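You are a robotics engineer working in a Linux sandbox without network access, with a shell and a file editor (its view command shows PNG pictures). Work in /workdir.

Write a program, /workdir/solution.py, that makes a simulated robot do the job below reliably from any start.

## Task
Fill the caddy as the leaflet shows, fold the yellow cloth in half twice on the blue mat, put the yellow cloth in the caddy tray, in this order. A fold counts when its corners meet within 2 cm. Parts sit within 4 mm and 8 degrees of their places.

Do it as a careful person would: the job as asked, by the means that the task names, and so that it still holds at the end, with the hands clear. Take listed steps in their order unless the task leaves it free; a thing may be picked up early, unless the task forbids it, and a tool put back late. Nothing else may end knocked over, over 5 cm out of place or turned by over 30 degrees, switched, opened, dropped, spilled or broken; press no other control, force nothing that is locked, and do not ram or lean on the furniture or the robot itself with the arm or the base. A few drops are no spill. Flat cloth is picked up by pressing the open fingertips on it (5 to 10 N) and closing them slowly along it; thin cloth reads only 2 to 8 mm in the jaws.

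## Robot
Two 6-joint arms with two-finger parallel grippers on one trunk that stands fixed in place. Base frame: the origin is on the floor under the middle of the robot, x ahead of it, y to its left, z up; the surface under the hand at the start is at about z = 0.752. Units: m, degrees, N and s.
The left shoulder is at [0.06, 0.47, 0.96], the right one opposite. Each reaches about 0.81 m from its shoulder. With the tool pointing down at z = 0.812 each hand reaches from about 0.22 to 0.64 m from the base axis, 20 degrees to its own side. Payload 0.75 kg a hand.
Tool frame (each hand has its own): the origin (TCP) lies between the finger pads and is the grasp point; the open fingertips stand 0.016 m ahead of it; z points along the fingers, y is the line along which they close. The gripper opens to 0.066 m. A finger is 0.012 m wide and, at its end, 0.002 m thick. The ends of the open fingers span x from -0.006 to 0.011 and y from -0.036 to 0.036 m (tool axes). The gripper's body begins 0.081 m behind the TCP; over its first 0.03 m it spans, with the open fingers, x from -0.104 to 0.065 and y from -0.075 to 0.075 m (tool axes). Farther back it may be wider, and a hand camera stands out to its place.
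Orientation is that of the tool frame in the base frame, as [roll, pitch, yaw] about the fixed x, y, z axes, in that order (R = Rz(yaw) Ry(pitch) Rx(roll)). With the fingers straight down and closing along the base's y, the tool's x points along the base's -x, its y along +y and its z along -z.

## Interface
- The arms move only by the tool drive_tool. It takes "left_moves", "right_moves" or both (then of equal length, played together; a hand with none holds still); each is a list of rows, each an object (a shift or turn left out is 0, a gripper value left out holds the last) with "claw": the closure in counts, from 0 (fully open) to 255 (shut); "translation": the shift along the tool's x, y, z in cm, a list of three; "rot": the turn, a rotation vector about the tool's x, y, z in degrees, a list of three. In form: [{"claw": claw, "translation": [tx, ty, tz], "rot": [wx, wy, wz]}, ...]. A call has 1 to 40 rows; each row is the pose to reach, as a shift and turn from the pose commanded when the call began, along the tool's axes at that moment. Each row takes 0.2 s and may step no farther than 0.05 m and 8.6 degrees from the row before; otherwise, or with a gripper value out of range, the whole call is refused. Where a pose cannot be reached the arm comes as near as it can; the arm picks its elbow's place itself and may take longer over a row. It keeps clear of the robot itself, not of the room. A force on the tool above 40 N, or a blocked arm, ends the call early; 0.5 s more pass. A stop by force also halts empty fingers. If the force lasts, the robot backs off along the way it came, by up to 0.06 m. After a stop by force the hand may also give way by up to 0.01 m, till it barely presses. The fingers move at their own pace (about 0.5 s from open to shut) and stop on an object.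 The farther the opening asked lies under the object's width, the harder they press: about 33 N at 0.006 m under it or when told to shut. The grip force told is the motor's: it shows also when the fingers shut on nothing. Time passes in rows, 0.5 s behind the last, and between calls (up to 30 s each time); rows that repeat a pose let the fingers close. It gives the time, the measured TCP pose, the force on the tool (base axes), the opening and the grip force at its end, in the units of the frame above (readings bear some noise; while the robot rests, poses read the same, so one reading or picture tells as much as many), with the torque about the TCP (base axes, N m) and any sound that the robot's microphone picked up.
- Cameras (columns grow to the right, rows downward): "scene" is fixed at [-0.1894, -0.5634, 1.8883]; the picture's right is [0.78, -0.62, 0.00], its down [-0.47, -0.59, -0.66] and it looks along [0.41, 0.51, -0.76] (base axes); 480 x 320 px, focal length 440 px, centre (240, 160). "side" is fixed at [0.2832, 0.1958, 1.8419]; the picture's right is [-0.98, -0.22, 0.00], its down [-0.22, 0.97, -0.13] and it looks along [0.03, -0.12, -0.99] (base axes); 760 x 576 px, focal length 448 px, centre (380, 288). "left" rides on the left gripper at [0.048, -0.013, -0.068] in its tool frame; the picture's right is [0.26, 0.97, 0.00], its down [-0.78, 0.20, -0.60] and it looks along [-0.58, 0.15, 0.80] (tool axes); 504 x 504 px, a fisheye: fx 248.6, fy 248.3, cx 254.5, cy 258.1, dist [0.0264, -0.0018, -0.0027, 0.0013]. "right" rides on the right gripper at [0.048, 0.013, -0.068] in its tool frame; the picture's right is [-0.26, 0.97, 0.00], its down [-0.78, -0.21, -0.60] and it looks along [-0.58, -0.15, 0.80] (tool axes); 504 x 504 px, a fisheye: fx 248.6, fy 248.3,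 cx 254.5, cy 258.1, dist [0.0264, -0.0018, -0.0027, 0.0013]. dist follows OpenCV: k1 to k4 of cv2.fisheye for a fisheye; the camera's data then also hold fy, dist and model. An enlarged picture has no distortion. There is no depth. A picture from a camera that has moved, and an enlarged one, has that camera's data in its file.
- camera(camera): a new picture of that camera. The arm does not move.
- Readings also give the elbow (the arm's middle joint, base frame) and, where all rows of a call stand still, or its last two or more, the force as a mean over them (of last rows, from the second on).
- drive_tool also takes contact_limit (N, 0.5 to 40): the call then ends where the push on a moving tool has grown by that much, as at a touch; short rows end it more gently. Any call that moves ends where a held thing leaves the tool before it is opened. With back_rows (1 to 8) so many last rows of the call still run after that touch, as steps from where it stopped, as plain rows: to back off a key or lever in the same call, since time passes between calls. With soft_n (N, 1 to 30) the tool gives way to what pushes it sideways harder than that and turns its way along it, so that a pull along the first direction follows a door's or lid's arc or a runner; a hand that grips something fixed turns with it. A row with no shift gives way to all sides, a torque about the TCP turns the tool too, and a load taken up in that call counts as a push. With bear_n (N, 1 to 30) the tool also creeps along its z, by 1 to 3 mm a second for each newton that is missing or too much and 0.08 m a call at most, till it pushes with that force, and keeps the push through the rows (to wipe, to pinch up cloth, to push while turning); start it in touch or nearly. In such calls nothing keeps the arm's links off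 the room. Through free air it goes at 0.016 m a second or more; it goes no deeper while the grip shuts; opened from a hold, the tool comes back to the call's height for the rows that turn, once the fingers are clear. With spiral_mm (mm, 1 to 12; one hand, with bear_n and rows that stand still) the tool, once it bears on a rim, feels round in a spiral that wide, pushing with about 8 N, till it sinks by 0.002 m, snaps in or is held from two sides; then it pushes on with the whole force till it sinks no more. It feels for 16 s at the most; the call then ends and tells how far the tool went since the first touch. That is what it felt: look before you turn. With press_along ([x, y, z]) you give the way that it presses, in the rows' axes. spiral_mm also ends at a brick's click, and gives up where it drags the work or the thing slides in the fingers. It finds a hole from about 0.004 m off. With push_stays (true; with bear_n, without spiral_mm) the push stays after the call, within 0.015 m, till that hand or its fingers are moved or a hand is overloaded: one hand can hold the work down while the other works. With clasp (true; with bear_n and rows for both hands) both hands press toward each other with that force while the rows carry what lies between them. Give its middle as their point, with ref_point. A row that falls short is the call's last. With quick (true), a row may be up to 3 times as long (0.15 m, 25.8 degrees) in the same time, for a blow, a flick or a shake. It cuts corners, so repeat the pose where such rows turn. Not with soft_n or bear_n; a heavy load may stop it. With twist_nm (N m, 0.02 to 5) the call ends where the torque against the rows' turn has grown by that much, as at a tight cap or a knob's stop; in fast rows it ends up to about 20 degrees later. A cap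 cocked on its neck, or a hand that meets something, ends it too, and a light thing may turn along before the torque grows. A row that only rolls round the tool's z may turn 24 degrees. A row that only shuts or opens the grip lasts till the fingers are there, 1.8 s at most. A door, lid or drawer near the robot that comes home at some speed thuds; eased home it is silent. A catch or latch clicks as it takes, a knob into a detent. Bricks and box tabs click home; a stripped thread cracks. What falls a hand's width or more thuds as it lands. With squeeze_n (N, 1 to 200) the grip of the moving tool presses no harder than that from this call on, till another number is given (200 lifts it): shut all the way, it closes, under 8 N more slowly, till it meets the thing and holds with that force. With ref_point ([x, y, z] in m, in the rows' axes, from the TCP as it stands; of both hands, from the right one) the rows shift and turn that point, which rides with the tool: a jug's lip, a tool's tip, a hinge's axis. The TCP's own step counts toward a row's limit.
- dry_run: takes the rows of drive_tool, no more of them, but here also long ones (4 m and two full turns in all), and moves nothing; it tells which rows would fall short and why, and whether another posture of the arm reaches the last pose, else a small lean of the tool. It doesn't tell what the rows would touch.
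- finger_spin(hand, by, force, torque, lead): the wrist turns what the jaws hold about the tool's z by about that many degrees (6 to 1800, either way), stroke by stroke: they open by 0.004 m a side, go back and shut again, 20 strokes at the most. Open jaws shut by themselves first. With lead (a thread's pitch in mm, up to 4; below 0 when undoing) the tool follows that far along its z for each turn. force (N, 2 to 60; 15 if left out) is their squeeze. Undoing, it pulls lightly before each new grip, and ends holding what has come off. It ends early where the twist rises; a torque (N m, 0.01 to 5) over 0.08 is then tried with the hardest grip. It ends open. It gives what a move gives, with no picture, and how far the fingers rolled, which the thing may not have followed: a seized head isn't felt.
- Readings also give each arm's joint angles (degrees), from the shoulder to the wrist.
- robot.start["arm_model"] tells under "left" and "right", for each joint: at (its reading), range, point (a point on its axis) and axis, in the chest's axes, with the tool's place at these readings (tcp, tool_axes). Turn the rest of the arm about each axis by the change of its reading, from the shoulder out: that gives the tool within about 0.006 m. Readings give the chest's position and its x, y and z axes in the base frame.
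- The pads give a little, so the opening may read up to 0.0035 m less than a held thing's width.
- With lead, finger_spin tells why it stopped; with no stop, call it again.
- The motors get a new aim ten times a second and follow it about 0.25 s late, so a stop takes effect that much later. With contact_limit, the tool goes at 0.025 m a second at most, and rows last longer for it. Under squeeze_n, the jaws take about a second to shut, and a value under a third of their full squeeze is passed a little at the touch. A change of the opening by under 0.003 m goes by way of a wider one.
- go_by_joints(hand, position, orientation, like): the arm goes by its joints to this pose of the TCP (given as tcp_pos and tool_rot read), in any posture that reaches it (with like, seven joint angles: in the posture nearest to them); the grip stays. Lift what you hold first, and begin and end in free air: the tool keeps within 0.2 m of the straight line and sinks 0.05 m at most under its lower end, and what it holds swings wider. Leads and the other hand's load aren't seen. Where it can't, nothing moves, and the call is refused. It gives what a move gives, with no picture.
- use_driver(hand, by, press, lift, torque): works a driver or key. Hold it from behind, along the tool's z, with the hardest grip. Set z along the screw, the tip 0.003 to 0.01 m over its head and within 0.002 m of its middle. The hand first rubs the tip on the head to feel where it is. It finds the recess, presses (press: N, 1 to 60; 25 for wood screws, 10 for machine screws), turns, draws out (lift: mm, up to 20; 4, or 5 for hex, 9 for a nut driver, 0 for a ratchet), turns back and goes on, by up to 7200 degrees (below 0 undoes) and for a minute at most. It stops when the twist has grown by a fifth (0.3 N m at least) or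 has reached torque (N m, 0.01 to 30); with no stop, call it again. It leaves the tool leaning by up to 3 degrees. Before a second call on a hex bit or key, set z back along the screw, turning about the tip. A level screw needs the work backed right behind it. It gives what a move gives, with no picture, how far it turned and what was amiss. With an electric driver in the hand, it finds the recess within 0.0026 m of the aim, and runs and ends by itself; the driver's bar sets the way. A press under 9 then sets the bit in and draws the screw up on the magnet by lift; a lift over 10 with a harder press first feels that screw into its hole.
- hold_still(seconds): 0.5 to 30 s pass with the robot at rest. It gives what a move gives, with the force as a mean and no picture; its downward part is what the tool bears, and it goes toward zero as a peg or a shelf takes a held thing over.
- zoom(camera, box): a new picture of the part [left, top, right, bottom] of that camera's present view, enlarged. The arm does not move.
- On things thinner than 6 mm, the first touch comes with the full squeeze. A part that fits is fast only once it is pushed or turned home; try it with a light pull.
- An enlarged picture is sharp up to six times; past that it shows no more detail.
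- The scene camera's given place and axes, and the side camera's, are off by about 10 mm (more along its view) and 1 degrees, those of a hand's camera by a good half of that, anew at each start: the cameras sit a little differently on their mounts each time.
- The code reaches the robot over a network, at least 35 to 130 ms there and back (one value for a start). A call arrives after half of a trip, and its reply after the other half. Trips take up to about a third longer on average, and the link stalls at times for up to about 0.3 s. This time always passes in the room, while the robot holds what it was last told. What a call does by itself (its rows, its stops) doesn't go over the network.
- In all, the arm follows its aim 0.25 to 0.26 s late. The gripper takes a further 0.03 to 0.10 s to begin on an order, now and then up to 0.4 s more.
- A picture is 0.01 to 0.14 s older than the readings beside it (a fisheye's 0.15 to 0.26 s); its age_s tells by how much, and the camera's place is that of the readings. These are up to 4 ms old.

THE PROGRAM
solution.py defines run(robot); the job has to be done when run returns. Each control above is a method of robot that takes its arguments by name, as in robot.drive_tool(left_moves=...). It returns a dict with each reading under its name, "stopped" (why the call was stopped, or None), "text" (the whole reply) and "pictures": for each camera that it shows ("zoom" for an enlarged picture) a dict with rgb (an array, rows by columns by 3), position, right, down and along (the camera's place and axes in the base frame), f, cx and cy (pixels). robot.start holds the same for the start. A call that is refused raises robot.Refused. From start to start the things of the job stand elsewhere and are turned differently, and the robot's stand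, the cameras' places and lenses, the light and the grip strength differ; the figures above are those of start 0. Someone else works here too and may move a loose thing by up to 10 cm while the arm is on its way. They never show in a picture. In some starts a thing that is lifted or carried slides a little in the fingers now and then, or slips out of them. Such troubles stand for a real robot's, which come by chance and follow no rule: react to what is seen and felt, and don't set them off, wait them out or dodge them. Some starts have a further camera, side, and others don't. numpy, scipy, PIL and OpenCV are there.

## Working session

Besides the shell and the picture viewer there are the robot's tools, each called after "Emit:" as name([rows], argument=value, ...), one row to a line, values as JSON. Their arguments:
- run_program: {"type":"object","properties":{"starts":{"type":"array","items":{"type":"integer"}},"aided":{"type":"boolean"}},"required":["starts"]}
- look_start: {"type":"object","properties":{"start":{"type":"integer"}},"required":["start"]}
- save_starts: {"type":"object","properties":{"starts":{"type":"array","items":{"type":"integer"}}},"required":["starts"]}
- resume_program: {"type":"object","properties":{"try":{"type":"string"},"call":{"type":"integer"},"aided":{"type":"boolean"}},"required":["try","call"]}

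Start 0 reads:
time_s: 0.0
left_tcp_pos: [0.3524, 0.464, 1.0734]
left_tool_rot: [-179.9, -1.1, -179.9]
left_force: [-0.7, -0.1, 0.0]
left_moment: [-0.02, -0.01, 0.01]
left_finger_gap: 0.0659
left_gripper_force: 0.0
left_joint angles: [1.1, -11.9, 0.0, 100.5, 0.1, 92.5, 1.1]
left_elbow: [0.0541, 0.468, 1.2652]
right_tcp_pos: [0.3502, -0.0069, 0.9613]
right_tool_rot: [-178.8, -0.7, -179.5]
right_force: [0.2, 0.7, 0.4]
right_moment: [0.0, 0.01, -0.01]
right_finger_gap: 0.0659
right_gripper_force: 0.1
right_joint angles: [57.9, 44.6, 0.0, 39.8, 0.0, 97.1, 57.4]
right_elbow: [0.196, -0.255, 1.1319]
chest position: [-0.0, -0.0001, 0.9601]
chest axes: [[1.0, 0.0004, 0.0], [-0.0004, 1.0, 0.0], [0.0, 0.0, 1.0]]
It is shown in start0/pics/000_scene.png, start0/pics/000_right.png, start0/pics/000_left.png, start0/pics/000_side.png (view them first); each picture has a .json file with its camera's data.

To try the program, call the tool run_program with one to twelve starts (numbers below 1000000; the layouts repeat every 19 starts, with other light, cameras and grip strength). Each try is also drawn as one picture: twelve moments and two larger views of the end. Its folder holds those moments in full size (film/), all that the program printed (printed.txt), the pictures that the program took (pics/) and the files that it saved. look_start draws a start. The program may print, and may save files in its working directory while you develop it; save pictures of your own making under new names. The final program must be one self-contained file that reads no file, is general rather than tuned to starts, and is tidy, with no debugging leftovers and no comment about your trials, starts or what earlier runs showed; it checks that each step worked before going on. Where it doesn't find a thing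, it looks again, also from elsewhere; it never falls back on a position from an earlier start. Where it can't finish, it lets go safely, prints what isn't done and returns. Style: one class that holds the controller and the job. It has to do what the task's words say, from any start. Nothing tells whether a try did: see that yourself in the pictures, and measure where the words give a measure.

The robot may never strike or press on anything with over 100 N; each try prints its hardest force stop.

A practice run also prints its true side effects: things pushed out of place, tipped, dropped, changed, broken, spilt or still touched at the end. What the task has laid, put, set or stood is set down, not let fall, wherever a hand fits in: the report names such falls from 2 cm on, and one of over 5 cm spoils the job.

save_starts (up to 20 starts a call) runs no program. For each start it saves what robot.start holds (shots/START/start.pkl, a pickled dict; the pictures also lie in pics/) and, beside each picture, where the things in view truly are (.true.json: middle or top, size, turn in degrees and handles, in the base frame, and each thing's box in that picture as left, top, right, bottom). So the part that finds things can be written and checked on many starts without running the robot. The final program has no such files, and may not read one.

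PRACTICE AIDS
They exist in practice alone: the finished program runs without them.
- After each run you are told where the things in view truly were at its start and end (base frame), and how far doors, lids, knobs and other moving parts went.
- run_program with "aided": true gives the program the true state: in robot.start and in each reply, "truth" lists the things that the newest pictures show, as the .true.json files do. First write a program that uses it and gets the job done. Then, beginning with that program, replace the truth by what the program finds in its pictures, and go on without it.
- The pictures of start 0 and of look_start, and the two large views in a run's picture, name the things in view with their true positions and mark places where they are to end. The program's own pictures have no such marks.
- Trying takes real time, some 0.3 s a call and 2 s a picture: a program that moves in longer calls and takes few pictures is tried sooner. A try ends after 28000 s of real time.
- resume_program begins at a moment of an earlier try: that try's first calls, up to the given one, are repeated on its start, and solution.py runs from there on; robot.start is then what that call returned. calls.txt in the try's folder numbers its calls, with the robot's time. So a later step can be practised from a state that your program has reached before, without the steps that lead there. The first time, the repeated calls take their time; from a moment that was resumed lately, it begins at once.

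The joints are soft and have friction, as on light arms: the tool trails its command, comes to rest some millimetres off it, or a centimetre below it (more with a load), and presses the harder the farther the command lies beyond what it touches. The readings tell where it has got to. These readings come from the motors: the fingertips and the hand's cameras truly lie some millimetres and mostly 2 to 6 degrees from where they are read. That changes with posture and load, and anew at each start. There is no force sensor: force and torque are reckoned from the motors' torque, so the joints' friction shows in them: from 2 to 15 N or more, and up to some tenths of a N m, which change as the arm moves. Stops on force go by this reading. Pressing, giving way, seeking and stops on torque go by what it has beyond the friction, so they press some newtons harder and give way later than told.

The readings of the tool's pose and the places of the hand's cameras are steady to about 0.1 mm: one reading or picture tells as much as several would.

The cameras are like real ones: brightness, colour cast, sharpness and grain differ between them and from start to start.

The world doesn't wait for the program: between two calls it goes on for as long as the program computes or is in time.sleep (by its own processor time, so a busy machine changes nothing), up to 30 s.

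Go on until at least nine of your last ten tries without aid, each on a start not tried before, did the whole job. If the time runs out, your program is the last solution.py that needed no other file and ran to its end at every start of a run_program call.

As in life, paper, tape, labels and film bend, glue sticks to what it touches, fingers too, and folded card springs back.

```bash
cd /workdir; ls -laR . | head -50; nproc; free -g; python3 -c "import cv2, scipy, numpy; print(cv2.__version__, scipy.__version__, numpy.__version__)"; python3 --version; pip list 2>/dev/null
```

```text
.:
total 16
drwxr-xr-x  4 agent agent 4096 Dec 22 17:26 .
drwxr-xr-x 22 root  root  4096 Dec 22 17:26 ..
drwxr-xr-x  2 agent agent 4096 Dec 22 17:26 pics
drwxr-xr-x  3 agent agent 4096 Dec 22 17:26 start0

./pics:
total 8
drwxr-xr-x 2 agent agent 4096 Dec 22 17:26 .
drwxr-xr-x 4 agent agent 4096 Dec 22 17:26 ..

./start0:
total 12
drwxr-xr-x 3 agent agent 4096 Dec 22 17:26 .
drwxr-xr-x 4 agent agent 4096 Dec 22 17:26 ..
drwxr-xr-x 2 agent agent 4096 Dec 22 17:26 pics

./start0/pics:
total 1348
drwxr-xr-x 2 agent agent   4096 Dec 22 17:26 .
drwxr-xr-x 3 agent agent   4096 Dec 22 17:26 ..
-rw-r--r-- 1 agent agent    274 Jan  1  1970 000_left.json
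-rw-r--r-- 1 agent agent 274894 Jan  1  1970 000_left.png
-rw-r--r-- 1 agent agent    275 Jan  1  1970 000_right.json
-rw-r--r-- 1 agent agent 304521 Jan  1  1970 000_right.png
-rw-r--r-- 1 agent agent    198 Jan  1  1970 000_scene.json
-rw-r--r-- 1 agent agent 230510 Jan  1  1970 000_scene.png
-rw-r--r-- 1 agent agent    198 Jan  1  1970 000_side.json
-rw-r--r-- 1 agent agent 535965 Jan  1  1970 000_side.png
2
               total        used        free      shared  buff/cache   available
Mem:               3           0           3           0           0           3
Swap:              0           0           0
4.12.0 1.16.1 2.3.5
Python 3.13.15
```

View /workdir/start0/pics/000_scene.png

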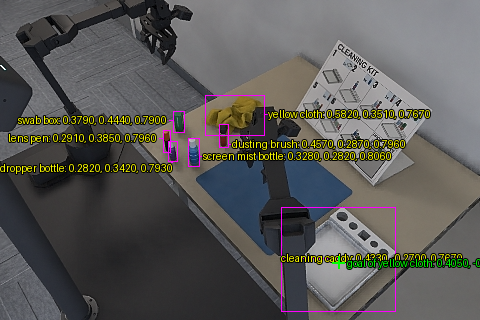

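View /workdir/start0/pics/000_side.png

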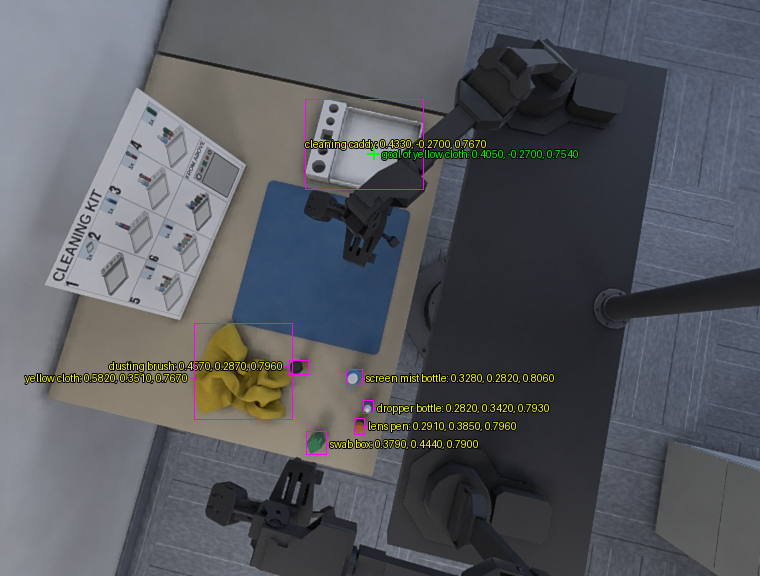

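View /workdir/start0/pics/000_right.png

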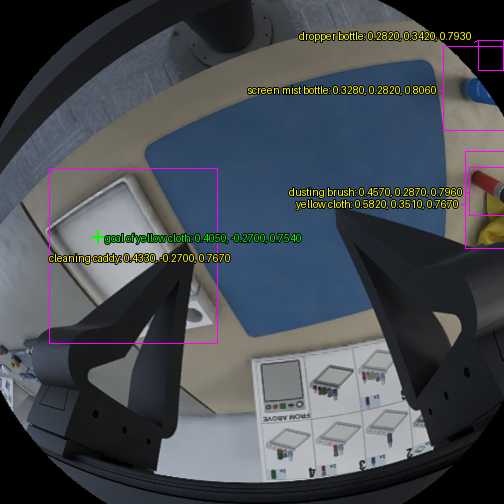

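View /workdir/start0/pics/000_left.png

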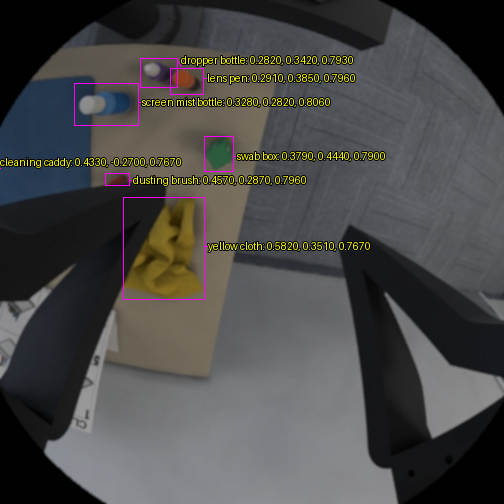

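Emit:
save_starts(starts=[0,1,2,3,4,5,6,7,8,9,10,11,12,13,14,15,16,17,18,19])

```text
shots/0: start.pkl, pics/000_scene.true.json, pics/000_right.true.json, pics/000_left.true.json, pics/000_side.true.json
shots/1: start.pkl, pics/000_scene.true.json, pics/000_right.true.json, pics/000_left.true.json, pics/000_side.true.json
shots/2: start.pkl, pics/000_scene.true.json, pics/000_right.true.json, pics/000_left.true.json, pics/000_side.true.json
shots/3: start.pkl, pics/000_scene.true.json, pics/000_right.true.json, pics/000_left.true.json, pics/000_side.true.json
shots/4: start.pkl, pics/000_scene.true.json, pics/000_right.true.json, pics/000_left.true.json, pics/000_side.true.json
shots/5: start.pkl, pics/000_scene.true.json, pics/000_right.true.json, pics/000_left.true.json, pics/000_side.true.json
shots/6: start.pkl, pics/000_scene.true.json, pics/000_right.true.json, pics/000_left.true.json, pics/000_side.true.json
shots/7: start.pkl, pics/000_scene.true.json, pics/000_right.true.json, pics/000_left.true.json, pics/000_side.true.json
shots/8: start.pkl, pics/000_scene.true.json, pics/000_right.true.json, pics/000_left.true.json, pics/000_side.true.json
shots/9: start.pkl, pics/000_scene.true.json, pics/000_right.true.json, pics/000_left.true.json, pics/000_side.true.json
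shots/10: start.pkl, pics/000_scene.true.json, pics/000_right.true.json, pics/000_left.true.json, pics/000_side.true.json
shots/11: start.pkl, pics/000_scene.true.json, pics/000_right.true.json, pics/000_left.true.json, pics/000_side.true.json
shots/12: start.pkl, pics/000_scene.true.json, pics/000_right.true.json, pics/000_left.true.json, pics/000_side.true.json
shots/13: start.pkl, pics/000_scene.true.json, pics/000_right.true.json, pics/000_left.true.json, pics/000_side.true.json
shots/14: start.pkl, pics/000_scene.true.json, pics/000_right.true.json, pics/000_left.true.json, pics/000_side.true.json
shots/15: start.pkl, pics/000_scene.true.json, pics/000_right.true.json, pics/000_left.true.json, pics/000_side.true.json
shots/16: start.pkl, pics/000_scene.true.json, pics/000_right.true.json, pics/000_left.true.json, pics/000_side.true.json
shots/17: start.pkl, pics/000_scene.true.json, pics/000_right.true.json, pics/000_left.true.json, pics/000_side.true.json
shots/18: start.pkl, pics/000_scene.true.json, pics/000_right.true.json, pics/000_left.true.json, pics/000_side.true.json
shots/19: start.pkl, pics/000_scene.true.json, pics/000_right.true.json, pics/000_left.true.json, pics/000_side.true.json
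```

```bash
cd /workdir; cat shots/0/pics/000_scene.true.json; echo; python3 -c "
import pickle
d=pickle.load(open('shots/0/start.pkl','rb'))
for k,v in d.items():
    if k=='pictures':
        for c,p in v.items(): print(c,{a:(b if a!='rgb' else b.shape) for a,b in p.items()})
    else: print(k,repr(v))
"
```

```text
{"time_s": 0.0, "things": [{"name": "screen mist bottle", "centre": [0.328, 0.282, 0.806], "size": [0.032, 0.032, 0.112], "yaw": -40.0, "tilt": 0, "foot_top_z": [0.75, 0.862], "box": [188, 138, 199, 166]}, {"name": "dusting brush", "centre": [0.457, 0.287, 0.796], "size": [0.03, 0.03, 0.093], "yaw": 64.0, "tilt": 0, "foot_top_z": [0.75, 0.843], "box": [219, 124, 228, 147]}, {"name": "swab box", "centre": [0.379, 0.444, 0.79], "size": [0.026, 0.026, 0.08], "yaw": 41.0, "tilt": 0, "foot_top_z": [0.75, 0.83], "box": [173, 111, 184, 132]}, {"name": "lens pen", "centre": [0.291, 0.385, 0.796], "size": [0.02, 0.02, 0.092], "yaw": -103.0, "tilt": 0, "foot_top_z": [0.75, 0.842], "box": [163, 130, 170, 152]}, {"name": "dropper bottle", "centre": [0.282, 0.342, 0.793], "size": [0.023, 0.023, 0.086], "yaw": -98.0, "tilt": 0, "foot_top_z": [0.75, 0.836], "box": [168, 141, 177, 161]}, {"name": "yellow cloth", "centre": [0.582, 0.351, 0.767], "corners": [[0.47, 0.416, 0.751], [0.478, 0.312, 0.751], [0.68, 0.263, 0.765], [0.667, 0.454, 0.751]], "top_z": 0.805, "own_corners": [[0.47, 0.416, 0.751], [0.478, 0.312, 0.751], [0.663, 0.249, 0.751], [0.667, 0.454, 0.751]], "lies_open": 0.38, "box": [205, 95, 264, 135]}, {"name": "blue mat", "top": [0.47, 0.04, 0.752], "size": [0.36, 0.36], "yaw": -90.0}, {"name": "caddy tray", "top": [0.405, -0.27, 0.754], "size": [0.19, 0.19], "yaw": -90.0}, {"name": "cleaning caddy", "centre": [0.433, -0.27, 0.767], "size": [0.2, 0.256, 0.034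], "yaw": -90.0, "tilt": 0, "foot_top_z": [0.75, 0.784], "box": [281, 207, 395, 311]}]}
stopped None
text 'time_s: 0.0\nleft_tcp_pos: [0.3524, 0.464, 1.0734]\nleft_tool_rot: [-179.9, -1.1, -179.9]\nleft_force: [-0.7, -0.1, 0.0]\nleft_moment: [-0.02, -0.01, 0.01]\nleft_finger_gap: 0.0659\nleft_gripper_force: 0.0\nleft_joint angles: [1.1, -11.9, 0.0, 100.5, 0.1, 92.5, 1.1]\nleft_elbow: [0.0541, 0.468, 1.2652]\nright_tcp_pos: [0.3502, -0.0069, 0.9613]\nright_tool_rot: [-178.8, -0.7, -179.5]\nright_force: [0.2, 0.7, 0.4]\nright_moment: [0.0, 0.01, -0.01]\nright_finger_gap: 0.0659\nright_gripper_force: 0.1\nright_joint angles: [57.9, 44.6, 0.0, 39.8, 0.0, 97.1, 57.4]\nright_elbow: [0.196, -0.255, 1.1319]\nchest position: [-0.0, -0.0001, 0.9601]\nchest axes: [[1.0, 0.0004, 0.0], [-0.0004, 1.0, 0.0], [0.0, 0.0, 1.0]]'
time_s 0.0
left_tcp_pos [0.3524, 0.464, 1.0734]
left_tool_rot [-179.9, -1.1, -179.9]
left_force [-0.7, -0.1, 0.0]
left_moment [-0.02, -0.01, 0.01]
left_finger_gap 0.0659
left_gripper_force 0.0
left_joint angles [1.1, -11.9, 0.0, 100.5, 0.1, 92.5, 1.1]
left_elbow [0.0541, 0.468, 1.2652]
right_tcp_pos [0.3502, -0.0069, 0.9613]
right_tool_rot [-178.8, -0.7, -179.5]
right_force [0.2, 0.7, 0.4]
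right_moment [0.0, 0.01, -0.01]
right_finger_gap 0.0659
right_gripper_force 0.1
right_joint angles [57.9, 44.6, 0.0, 39.8, 0.0, 97.1, 57.4]
right_elbow [0.196, -0.255, 1.1319]
chest position [-0.0, -0.0001, 0.9601]
chest axes [[1.0, 0.0004, 0.0], [-0.0004, 1.0, 0.0], [0.0, 0.0, 1.0]]
scene {'position': array([-0.1894, -0.5634,  1.8883]), 'right': array([ 0.7811, -0.6244,  0.    ]), 'down': array([-0.4716, -0.59  , -0.6554]), 'along': array([ 0.4092,  0.5119, -0.7553]), 'f': 439.6, 'cx': 240.0, 'cy': 160.0, 'age_s': 0.084, 'rgb': (320, 480, 3)}
right {'position': array([0.3042, 0.007 , 1.0297]), 'right': array([ 0.2453,  0.9692, -0.0245]), 'down': array([ 0.7851, -0.1838,  0.5915]), 'along': array([ 0.5688, -0.1644, -0.8059]), 'f': 248.6, 'cx': 254.5, 'cy': 258.1, 'fy': 248.3, 'dist': array([ 0.0264, -0.0018, -0.0027,  0.0013]), 'model': 'fisheye', 'age_s': 0.18, 'rgb': (504, 504, 3)}
left {'position': array([0.3062, 0.4523, 1.1419]), 'right': array([-0.2593,  0.9658,  0.0029]), 'down': array([0.7857, 0.2092, 0.5822]), 'along': array([ 0.5617,  0.1532, -0.813 ]), 'f': 248.6, 'cx': 254.5, 'cy': 258.1, 'fy': 248.3, 'dist': array([ 0.0264, -0.0018, -0.0027,  0.0013]), 'model': 'fisheye', 'age_s': 0.182, 'rgb': (504, 504, 3)}
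side {'position': array([0.2832, 0.1958, 1.8419]), 'right': array([-0.9758, -0.2187,  0.    ]), 'down': array([-0.217 ,  0.9681, -0.1253]), 'along': array([ 0.0274, -0.1222, -0.9921]), 'f': 447.7, 'cx': 380.0, 'cy': 288.0, 'age_s': 0.118, 'rgb': (576, 760, 3)}
arm_model {'left': {'at': [1.12, -11.87, 0.0, 100.47, 0.11, 92.52, 1.12], 'range': [[-175.0, 175.0], [-104.0, 70.0], [0.0, 0.0], [2.0, 178.0], [-175.0, 175.0], [-105.0, 126.0], [-175.0, 175.0]], 'point': [[0.06, 0.47, -0.048], [0.06, 0.47, 0.0], [0.06, 0.47, 0.0], [0.0565, 0.4701, 0.3058], [0.2564, 0.4662, 0.3107], [0.3564, 0.4642, 0.3132], [0.3544, 0.4641, 0.2085]], 'axis': [[0.0, 0.0, -1.0], [0.0195, 0.9998, 0.0], [0.0, 0.0, 0.0], [0.0195, 0.9998, 0.0], [-0.9995, 0.0195, -0.0245], [0.0195, 0.9998, -0.0019], [0.0195, 0.0015, 0.9998]], 'slides': [False, False, False, False, False, False, False], 'tcp': [0.3526, 0.4639, 0.1135], 'tool_axes': [[-0.9998, -0.0008, 0.0187], [-0.0008, 1.0, -0.0015], [-0.0187, -0.0015, -0.9998]]}, 'right': {'at': [57.91, 44.62, 0.0, 39.78, -0.02, 97.06, 57.4], 'range': [[-175.0, 175.0], [-104.0, 70.0], [0.0, 0.0], [2.0, 178.0], [-175.0, 175.0], [-105.0, 126.0], [-175.0, 175.0]], 'point': [[0.06, -0.47, -0.0481], [0.06, -0.47, 0.0], [0.06, -0.47, 0.0], [0.1945, -0.2556, 0.1717], [0.3002, -0.0869, 0.1912], [0.3531, -0.0026, 0.201], [0.3517, -0.0049, 0.0963]], 'axis': [[0.0, 0.0, 1.0], [-0.8472, 0.5312, 0.0], [0.0, 0.0, 0.0], [-0.8472, 0.5312, 0.0], [0.5287, 0.8432, 0.0976], [-0.8472, 0.5312, -0.0004], [-0.0132, -0.0218, -0.9997]], 'slides': [False, False, False, False, False, False, False], 'tcp': [0.3505, -0.0069, 0.0013], 'tool_axes': [[-0.9999, -0.008, 0.0125], [-0.0082, 0.9997, -0.0217], [-0.0124, -0.0218, -0.9997]]}}
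```

```bash
cd /workdir; mkdir -p dev v; cat > dev/mont.py <<'E'
import cv2,numpy as np,sys
def mont(ims,cols,out,size=None,labels=None):
    ims=[cv2.imread(i) if isinstance(i,str) else i for i in ims]
    if size: ims=[cv2.resize(i,size,interpolation=cv2.INTER_AREA if i.shape[1]>size[0] else cv2.INTER_CUBIC) for i in ims]
    ims=[np.ascontiguousarray(i if i.ndim==3 else cv2.cvtColor(i,cv2.COLOR_GRAY2BGR)) for i in ims]
    if labels:
        for i,l in zip(ims,labels): cv2.putText(i,str(l),(4,16),0,0.55,(0,255,255),2)
    h=max(i.shape[0] for i in ims);w=max(i.shape[1] for i in ims)
    rows=(len(ims)+cols-1)//cols
    o=np.zeros((rows*h,cols*w,3),np.uint8)
    for k,i in enumerate(ims):
        o[k//cols*h:k//cols*h+i.shape[0],k%cols*w:k%cols*w+i.shape[1]]=i
    cv2.imwrite(out,o)
E
python3 -c "
import sys;sys.path.insert(0,'dev')
from mont import *
mont([f'shots/{i}/pics/000_scene.png' for i in range(12)],3,'v/a.png',labels=range(12))
mont([f'shots/{i}/pics/000_scene.png' for i in range(12,20)],3,'v/b.png',labels=range(12,20))
"
```

```text
(no output)
```

View /workdir/v/a.png

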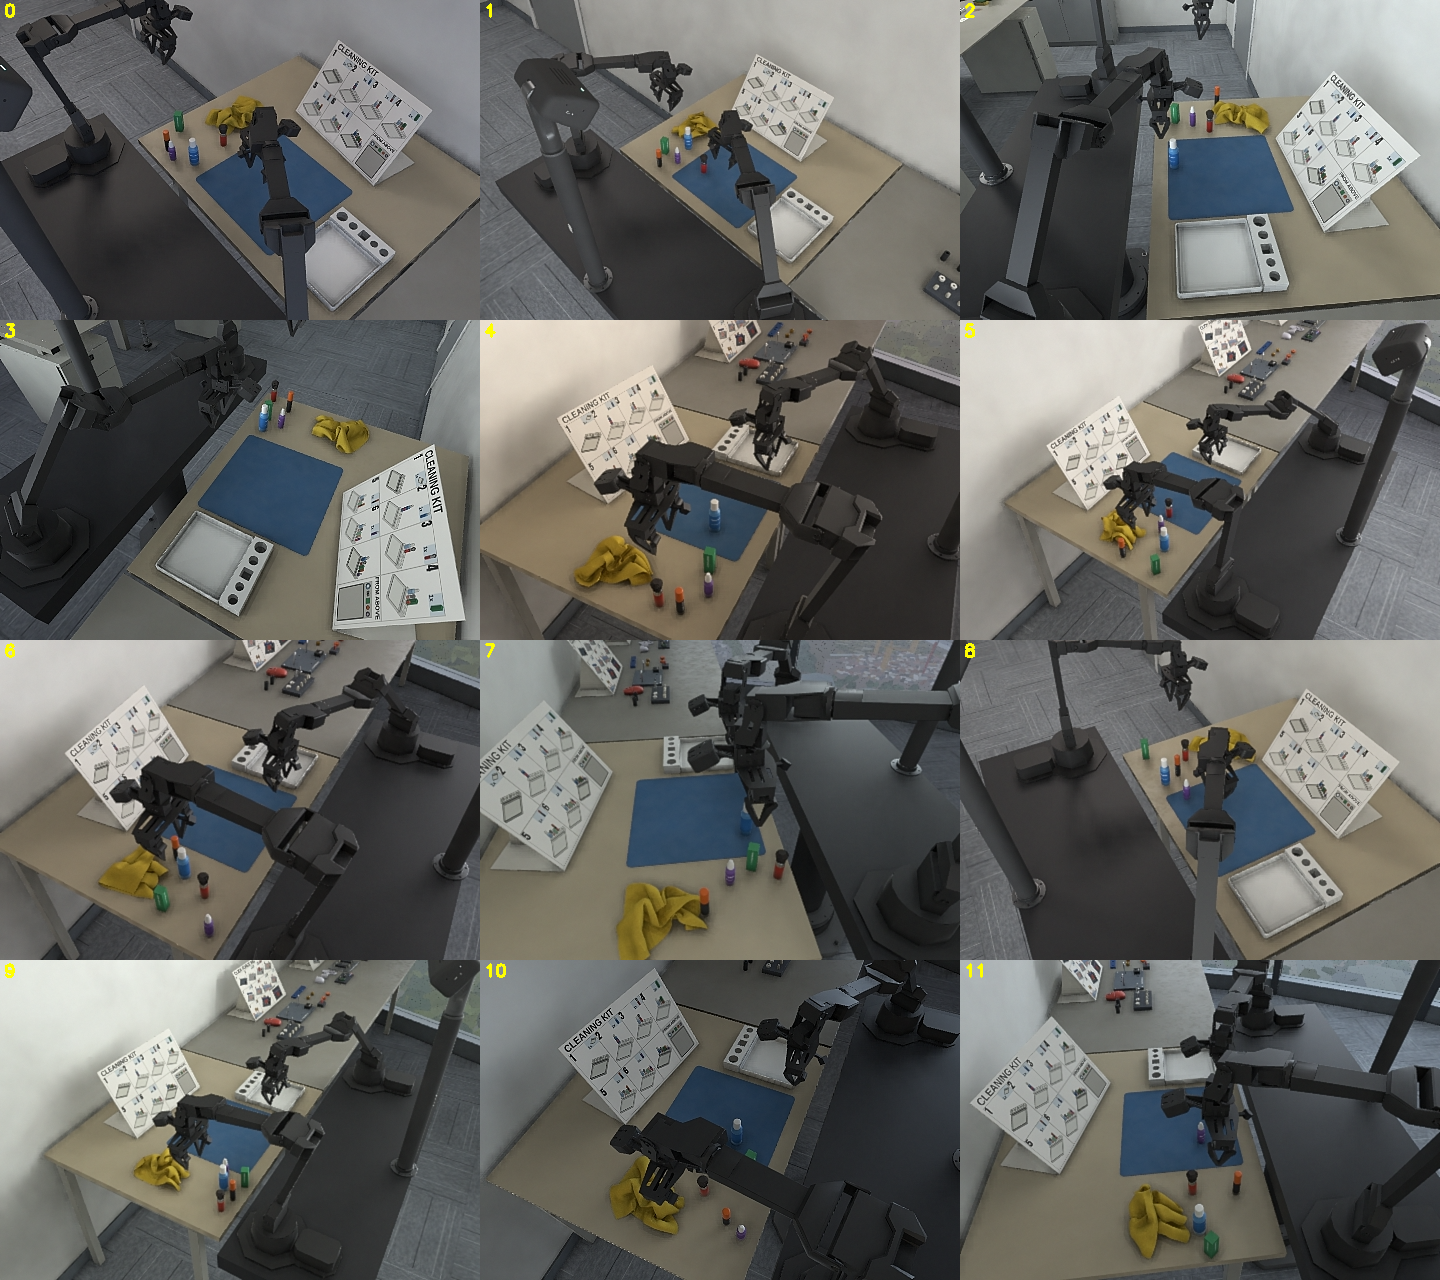

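View /workdir/v/b.png

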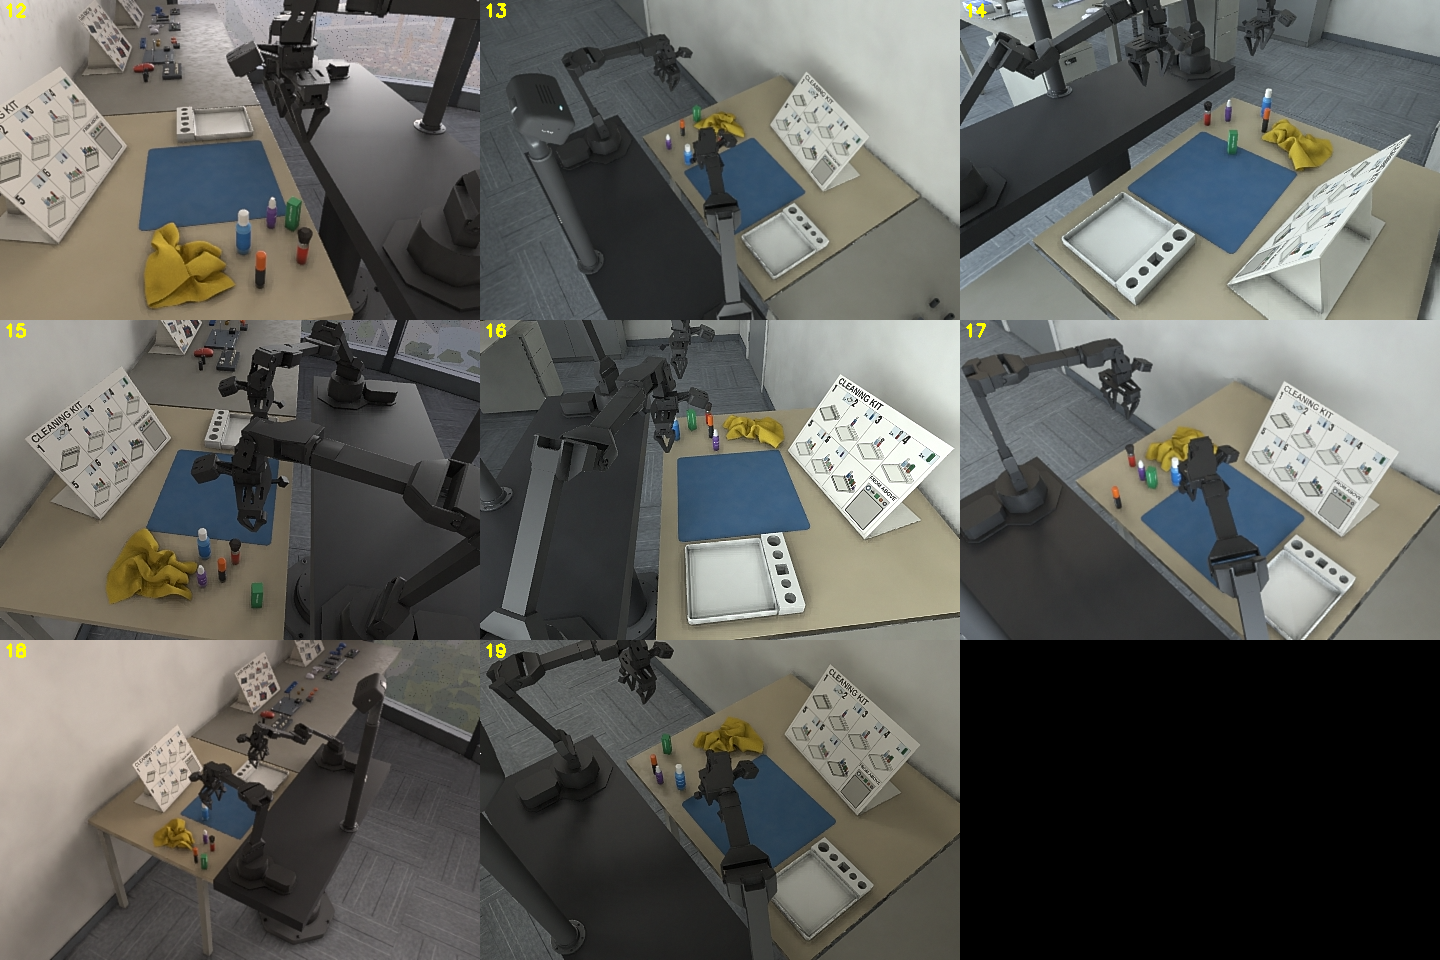

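```bash
cd /workdir; python3 -c "
import json,glob,pickle
for s in range(20):
    T={}
    for f in glob.glob(f'shots/{s}/pics/*.true.json'):
        for t in json.load(open(f))['things']: T[t['name']]=t
    d=pickle.load(open(f'shots/{s}/start.pkl','rb'))
    print(s, list(d['pictures']), d['left_tcp_pos'], d['right_tcp_pos'], d['chest position'], d['pictures']['scene']['position'],d['pictures']['scene']['f'])
    print('   ',' '.join(f\"{n[:5]}{t.get('centre',t.get('top'))}{t.get('yaw','')}\" for n,t in sorted(T.items())))
    c=T['yellow cloth']; print('    ',c['own_corners'],c['top_z'],c['lies_open'])
"
```

```text
0 ['scene', 'right', 'left', 'side'] [0.3524, 0.464, 1.0734] [0.3502, -0.0069, 0.9613] [-0.0, -0.0001, 0.9601] [-0.1894 -0.5634  1.8883] 439.6
    blue [0.47, 0.04, 0.752]-90.0 caddy[0.405, -0.27, 0.754]-90.0 clean[0.433, -0.27, 0.767]-90.0 dropp[0.282, 0.342, 0.793]-98.0 dusti[0.457, 0.287, 0.796]64.0 lens [0.291, 0.385, 0.796]-103.0 scree[0.328, 0.282, 0.806]-40.0 swab [0.379, 0.444, 0.79]41.0 yello[0.582, 0.351, 0.767]
     [[0.47, 0.416, 0.751], [0.478, 0.312, 0.751], [0.663, 0.249, 0.751], [0.667, 0.454, 0.751]] 0.805 0.38
1 ['scene', 'right', 'left', 'side'] [0.3535, 0.3072, 1.0395] [0.3509, -0.0, 0.9611] [-0.0002, -0.0, 0.9601] [-0.4445 -0.7127  2.0765] 439.6
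    blue [0.47, 0.04, 0.752]-90.0 caddy[0.405, -0.27, 0.754]-90.0 clean[0.433, -0.27, 0.767]-90.0 dropp[0.359, 0.263, 0.793]-81.0 dusti[0.399, 0.148, 0.798]-103.0 lens [0.292, 0.3, 0.796]-77.0 scree[0.451, 0.297, 0.806]-11.0 swab [0.361, 0.344, 0.79]110.0 yello[0.555, 0.356, 0.767]
     [[0.454, 0.421, 0.751], [0.464, 0.313, 0.751], [0.621, 0.26, 0.751], [0.623, 0.382, 0.805]] 0.806 0.3
2 ['scene', 'right', 'left', 'side'] [0.4241, 0.3993, 1.0848] [0.2862, 0.0169, 0.9617] [0.0001, 0.0001, 0.9599] [ 0.333  -0.6672  1.4544] 301.8
    blue [0.47, 0.04, 0.752]-90.0 caddy[0.405, -0.27, 0.754]-90.0 clean[0.433, -0.27, 0.767]-90.0 dropp[0.386, 0.315, 0.793]125.0 dusti[0.448, 0.271, 0.796]77.0 lens [0.498, 0.448, 0.796]-114.0 scree[0.309, 0.08, 0.808]-50.0 swab [0.318, 0.345, 0.79]-116.0 yello[0.582, 0.351, 0.767]
     [[0.47, 0.416, 0.751], [0.478, 0.312, 0.751], [0.663, 0.249, 0.751], [0.667, 0.454, 0.751]] 0.805 0.38
3 ['scene', 'right', 'left', 'side'] [0.3372, 0.4614, 1.066] [0.2857, 0.0194, 0.9831] [-0.0001, 0.0001, 0.96] [ 0.6558 -0.5427  1.5441] 298.3
    blue [0.47, 0.04, 0.752]-90.0 caddy[0.405, -0.27, 0.754]-90.0 clean[0.433, -0.27, 0.767]-90.0 dropp[0.374, 0.321, 0.793]-69.0 dusti[0.279, 0.461, 0.796]-12.0 lens [0.364, 0.424, 0.796]-70.0 scree[0.319, 0.275, 0.806]108.0 swab [0.307, 0.341, 0.79]126.0 yello[0.585, 0.385, 0.767]
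     [[0.476, 0.425, 0.757], [0.505, 0.346, 0.751], [0.647, 0.308, 0.751], [0.627, 0.471, 0.769]] 0.812 0.32
4 ['scene', 'right', 'left', 'side'] [0.3526, 0.4701, 1.0698] [0.2859, 0.0149, 0.962] [-0.0, 0.0002, 0.9599] [-0.0143  0.9467  1.7175] 439.6
    blue [0.47, 0.04, 0.752]-90.0 caddy[0.405, -0.27, 0.754]-90.0 clean[0.433, -0.27, 0.767]-90.0 dropp[0.309, 0.351, 0.793]77.0 dusti[0.408, 0.43, 0.796]9.0 lens [0.348, 0.427, 0.796]-99.0 scree[0.397, 0.139, 0.808]-129.0 swab [0.342, 0.28, 0.79]-170.0 yello[0.568, 0.377, 0.768]
     [[0.455, 0.386, 0.757], [0.493, 0.346, 0.751], [0.642, 0.327, 0.751], [0.588, 0.479, 0.774]] 0.807 0.28
5 ['scene', 'right', 'left', 'side'] [0.3733, 0.4414, 0.989] [0.3502, 0.0136, 0.961] [-0.0002, 0.0, 0.96] [-0.2686  1.1596  2.0251] 439.6
    blue [0.47, 0.04, 0.752]-90.0 caddy[0.405, -0.27, 0.754]-90.0 clean[0.433, -0.27, 0.767]-90.0 dropp[0.412, 0.281, 0.793]120.0 dusti[0.432, 0.201, 0.798]20.0 lens [0.459, 0.452, 0.796]-94.0 scree[0.352, 0.346, 0.806]40.0 swab [0.32, 0.443, 0.79]56.0 yello[0.546, 0.358, 0.771]
     [[0.448, 0.422, 0.761], [0.464, 0.307, 0.751], [0.607, 0.245, 0.751], [0.543, 0.381, 0.806]] 0.808 0.27
6 ['scene', 'right', 'left', 'side'] [0.3514, 0.4457, 1.0661] [0.2843, 0.0306, 0.9612] [0.0, -0.0001, 0.9603] [-0.073   0.9079  1.774 ] 439.6
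    blue [0.47, 0.04, 0.752]-90.0 caddy[0.405, -0.27, 0.754]-90.0 clean[0.433, -0.27, 0.767]-90.0 dropp[0.278, 0.436, 0.793]-10.0 dusti[0.35, 0.344, 0.796]71.0 lens [0.49, 0.274, 0.796]-92.0 scree[0.437, 0.314, 0.806]14.0 swab [0.427, 0.429, 0.79]-172.0 yello[0.563, 0.367, 0.765]
     [[0.469, 0.422, 0.751], [0.485, 0.322, 0.751], [0.628, 0.254, 0.751], [0.522, 0.437, 0.754]] 0.797 0.27
7 ['scene', 'right', 'left', 'side'] [0.3569, 0.3177, 1.0192] [0.3508, -0.0015, 0.9612] [-0.0001, -0.0, 0.9601] [0.483  0.7627 1.4217] 316.8
    blue [0.47, 0.04, 0.752]-90.0 caddy[0.405, -0.27, 0.754]-90.0 clean[0.433, -0.27, 0.767]-90.0 dropp[0.396, 0.298, 0.793]156.0 dusti[0.274, 0.294, 0.796]-72.0 lens [0.464, 0.374, 0.796]-89.0 scree[0.328, 0.137, 0.808]-43.0 swab [0.334, 0.259, 0.79]-111.0 yello[0.565, 0.364, 0.767]
     [[0.459, 0.415, 0.759], [0.502, 0.349, 0.751], [0.641, 0.293, 0.751], [0.637, 0.472, 0.751]] 0.811 0.27
8 ['scene', 'right', 'left', 'side'] [0.422, 0.3964, 0.991] [0.3507, -0.006, 0.9614] [-0.0, 0.0, 0.9599] [-0.072  -0.7222  1.8619] 439.6
    blue [0.47, 0.04, 0.752]-90.0 caddy[0.405, -0.27, 0.754]-90.0 clean[0.433, -0.27, 0.767]-90.0 dropp[0.351, 0.185, 0.795]-131.0 dusti[0.434, 0.362, 0.796]101.0 leafl[0.784, 0.017, 0.883]-88.0 lens [0.373, 0.301, 0.796]-69.0 scree[0.318, 0.285, 0.806]-52.0 swab [0.308, 0.443, 0.79]-109.0 yello[0.582, 0.351, 0.767]
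     [[0.47, 0.416, 0.751], [0.478, 0.312, 0.751], [0.663, 0.249, 0.751], [0.667, 0.454, 0.751]] 0.805 0.38
9 ['scene', 'right', 'left', 'side'] [0.3348, 0.4689, 1.027] [0.286, 0.0122, 0.9831] [-0.0001, -0.0001, 0.9599] [-0.2334  1.1914  1.9223] 439.6
    blue [0.47, 0.04, 0.752]-90.0 caddy[0.405, -0.27, 0.754]-90.0 clean[0.433, -0.27, 0.767]-90.0 dropp[0.355, 0.259, 0.793]159.0 dusti[0.288, 0.4, 0.796]-148.0 lens [0.276, 0.343, 0.796]-79.0 scree[0.329, 0.314, 0.806]25.0 swab [0.272, 0.264, 0.79]23.0 yello[0.568, 0.346, 0.768]
     [[0.46, 0.405, 0.753], [0.487, 0.303, 0.751], [0.605, 0.237, 0.751], [0.634, 0.371, 0.788]] 0.805 0.29
10 ['scene', 'right', 'left', 'side'] [0.4158, 0.414, 1.025] [0.2864, 0.0168, 0.9968] [0.0002, 0.0, 0.96] [0.2183 0.6168 1.6704] 341.1
    blue [0.47, 0.09, 0.752]-90.0 caddy[0.405, -0.22, 0.754]-90.0 clean[0.433, -0.22, 0.767]-90.0 dropp[0.283, 0.397, 0.793]42.0 dusti[0.421, 0.327, 0.796]44.0 lens [0.331, 0.379, 0.796]-97.0 scree[0.403, 0.139, 0.808]-21.0 swab [0.335, 0.204, 0.792]-7.0 yello[0.555, 0.401, 0.768]
     [[0.439, 0.462, 0.751], [0.469, 0.364, 0.751], [0.645, 0.336, 0.751], [0.609, 0.493, 0.751]] 0.806 0.33
11 ['scene', 'right', 'left', 'side'] [0.3465, 0.3332, 1.034] [0.286, 0.0171, 0.9613] [-0.0, 0.0001, 0.9601] [0.4379 0.7741 1.5858] 343.1
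    blue [0.42, -0.01, 0.752]-90.0 caddy[0.355, -0.32, 0.754]-90.0 clean[0.383, -0.32, 0.767]-90.0 dropp[0.353, 0.07, 0.795]-131.0 dusti[0.398, 0.25, 0.796]111.0 lens [0.278, 0.266, 0.796]-86.0 scree[0.392, 0.364, 0.806]-75.0 swab [0.37, 0.425, 0.79]-139.0 yello[0.509, 0.315, 0.771]
     [[0.427, 0.397, 0.751], [0.447, 0.278, 0.751], [0.562, 0.233, 0.751], [0.518, 0.426, 0.756]] 0.824 0.24
12 ['scene', 'right', 'left', 'side'] [0.3273, 0.3541, 1.0816] [0.2839, 0.0347, 0.9613] [-0.0001, 0.0, 0.96] [0.4922 0.849  1.3588] 352.4
    blue [0.47, 0.04, 0.752]-90.0 caddy[0.405, -0.27, 0.754]-90.0 clean[0.433, -0.27, 0.767]-90.0 dropp[0.339, 0.253, 0.793]-88.0 dusti[0.297, 0.366, 0.796]112.0 lens [0.397, 0.414, 0.796]-84.0 scree[0.416, 0.317, 0.806]-24.0 swab [0.29, 0.263, 0.79]45.0 yello[0.555, 0.346, 0.768]
     [[0.446, 0.407, 0.751], [0.489, 0.307, 0.751], [0.615, 0.236, 0.751], [0.535, 0.402, 0.789]] 0.803 0.3
13 ['scene', 'right', 'left', 'side'] [0.3632, 0.4495, 1.0378] [0.2854, 0.0257, 0.9617] [-0.0, 0.0003, 0.96] [-0.2293 -0.8139  2.2092] 439.6
    blue [0.47, 0.04, 0.752]-90.0 caddy[0.405, -0.27, 0.754]-90.0 clean[0.433, -0.27, 0.767]-90.0 dropp[0.303, 0.373, 0.793]66.0 dusti[0.508, 0.267, 0.796]159.0 lens [0.394, 0.408, 0.796]-72.0 scree[0.331, 0.254, 0.806]138.0 swab [0.498, 0.455, 0.79]104.0 yello[0.566, 0.36, 0.768]
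     [[0.461, 0.435, 0.751], [0.49, 0.326, 0.751], [0.638, 0.261, 0.751], [0.625, 0.441, 0.751]] 0.807 0.28
14 ['scene', 'right', 'left', 'side'] [0.3431, 0.4644, 0.9925] [0.2876, 0.0063, 1.0428] [-0.0001, -0.0, 0.9599] [ 0.8594 -0.5577  1.4298] 328.5
    blue [0.47, 0.04, 0.752]-90.0 caddy[0.405, -0.27, 0.754]-90.0 clean[0.433, -0.27, 0.767]-90.0 dropp[0.318, 0.34, 0.793]135.0 dusti[0.274, 0.271, 0.796]-173.0 lens [0.461, 0.359, 0.796]-87.0 scree[0.414, 0.452, 0.806]158.0 swab [0.436, 0.187, 0.792]39.0 yello[0.582, 0.351, 0.767]
     [[0.47, 0.416, 0.751], [0.478, 0.311, 0.751], [0.663, 0.248, 0.751], [0.667, 0.454, 0.751]] 0.805 0.38
15 ['scene', 'right', 'left', 'side'] [0.3288, 0.3465, 1.0359] [0.3507, -0.0094, 0.9956] [-0.0002, 0.0002, 0.96] [0.2973 0.7707 1.5735] 350.4
    blue [0.47, 0.04, 0.752]-90.0 caddy[0.405, -0.27, 0.754]-90.0 clean[0.433, -0.27, 0.767]-90.0 dropp[0.45, 0.367, 0.793]-108.0 dusti[0.377, 0.288, 0.796]-118.0 lens [0.401, 0.347, 0.796]-97.0 scree[0.462, 0.282, 0.806]-56.0 swab [0.307, 0.398, 0.79]-170.0 yello[0.582, 0.351, 0.767]
     [[0.47, 0.416, 0.751], [0.478, 0.311, 0.751], [0.663, 0.248, 0.751], [0.667, 0.454, 0.751]] 0.805 0.38
16 ['scene', 'right', 'left', 'side'] [0.3259, 0.3565, 1.0128] [0.2841, 0.0309, 0.9611] [0.0002, 0.0, 0.9599] [ 0.3522 -0.6741  1.4428] 315.8
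    blue [0.47, 0.04, 0.752]-90.0 caddy[0.405, -0.27, 0.754]-90.0 clean[0.433, -0.27, 0.767]-90.0 dropp[0.428, 0.259, 0.793]25.0 dusti[0.416, 0.439, 0.796]74.0 lens [0.417, 0.339, 0.796]-67.0 scree[0.283, 0.348, 0.806]-101.0 swab [0.348, 0.409, 0.79]115.0 yello[0.582, 0.351, 0.767]
     [[0.47, 0.416, 0.751], [0.478, 0.311, 0.751], [0.663, 0.248, 0.751], [0.667, 0.454, 0.751]] 0.805 0.38
17 ['scene', 'right', 'left', 'side'] [0.4004, 0.3978, 1.0161] [0.3502, 0.0057, 0.9609] [-0.0001, -0.0001, 0.9601] [-0.1588 -0.5077  1.846 ] 439.6
    blue [0.47, 0.04, 0.752]-90.0 caddy[0.405, -0.27, 0.754]-90.0 clean[0.433, -0.27, 0.767]-90.0 dropp[0.401, 0.344, 0.793]-160.0 dusti[0.417, 0.419, 0.796]-74.0 leafl[0.783, -0.06, 0.883]-95.0 lens [0.269, 0.305, 0.796]-76.0 scree[0.468, 0.25, 0.806]37.0 swab [0.405, 0.296, 0.79]-64.0 yello[0.582, 0.351, 0.767]
     [[0.47, 0.416, 0.751], [0.478, 0.312, 0.751], [0.663, 0.249, 0.751], [0.667, 0.454, 0.751]] 0.805 0.38
18 ['scene', 'right', 'left', 'side'] [0.3298, 0.3504, 1.0102] [0.2867, 0.0125, 1.0384] [-0.0001, -0.0001, 0.9601] [-0.5151  1.556   2.3126] 439.6
    blue [0.42, 0.09, 0.752]-90.0 caddy[0.355, -0.22, 0.754]-90.0 clean[0.383, -0.22, 0.767]-90.0 dropp[0.372, 0.375, 0.793]-39.0 dusti[0.317, 0.398, 0.796]86.0 lens [0.34, 0.5, 0.796]-83.0 scree[0.467, 0.236, 0.808]46.0 swab [0.289, 0.506, 0.79]117.0 yello[0.508, 0.421, 0.769]
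     [[0.395, 0.459, 0.757], [0.431, 0.383, 0.751], [0.56, 0.335, 0.751], [0.571, 0.525, 0.751]] 0.808 0.34
19 ['scene', 'right', 'left', 'side'] [0.3016, 0.4173, 1.0839] [0.286, 0.0185, 0.9613] [0.0, -0.0001, 0.96] [-0.1128 -0.5147  1.9609] 439.6
    blue [0.47, 0.04, 0.752]-90.0 caddy[0.405, -0.27, 0.754]-90.0 clean[0.433, -0.27, 0.767]-90.0 dropp[0.282, 0.342, 0.793]-98.0 dusti[0.457, 0.287, 0.796]64.0 lens [0.291, 0.385, 0.796]-103.0 scree[0.328, 0.282, 0.806]-40.0 swab [0.379, 0.444, 0.79]41.0 yello[0.582, 0.351, 0.767]
     [[0.47, 0.416, 0.751], [0.478, 0.312, 0.751], [0.663, 0.249, 0.751], [0.667, 0.454, 0.751]] 0.805 0.38
```

```bash
cd /workdir; cat > solution.py <<'E'
import numpy as np, cv2, time
from scipy.spatial.transform import Rotation as Rot
def R_of(r,h): return Rot.from_euler('xyz',r[h+'_tool_rot'],degrees=True).as_matrix()
def run(robot):
    r=robot.start
    def move(h,p,R):
        nonlocal r
        p0=np.array(r[h+'_tcp_pos']);R0=R_of(r,h)
        d=R0.T@(np.array(p)-p0); w=Rot.from_matrix(R0.T@R).as_rotvec(degrees=True)
        n=int(max(np.linalg.norm(d)/0.04,np.linalg.norm(w)/7))+1
        rows=[dict(translation=list(d*100*(i+1)/n),rot=list(w*(i+1)/n)) for i in range(n)]
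        t=time.time()
        r=robot.drive_tool(**{h+'_moves':rows})
        print('real',time.time()-t, list(r.keys()), list(r['pictures']))
        print(r['text'])
    D=np.diag([-1.,1,-1])
    Ry=lambda a:Rot.from_euler('y',a,degrees=True).as_matrix()
    move('right',[0.5,-0.08,1.0],Ry(-30)@D)
    t=time.time(); c=robot.camera(camera='right'); print(time.time()-t,c['text'],list(c))
    t=time.time(); c=robot.zoom(camera='right',box=[100,100,400,400]); print(time.time()-t,c['text'],{k:(v if k!='rgb' else v.shape) for k,v in c['pictures']['zoom'].items()})
    move('right',[0.47,-0.27,0.92],D)
    c=robot.camera(camera='right')
    c=robot.zoom(camera='right',box=[150,100,350,300])
    c=robot.camera(camera='scene')
    c=robot.zoom(camera='side',box=[40,80,280,330])
    print(c['text'],{k:(v if k!='rgb' else v.shape) for k,v in c['pictures']['zoom'].items()})
    c=robot.zoom(camera='side',box=[150,130,260,240])
    c=robot.zoom(camera='scene',box=[140,90,240,180])
    print(robot.dry_run(right_moves=[dict(translation=[0,30,0]),dict(translation=[0,50,0])]))
    print(robot.hold_still(seconds=1))
    print([a for a in dir(robot) if not a.startswith('_')])
E
```

```text
(no output)
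```

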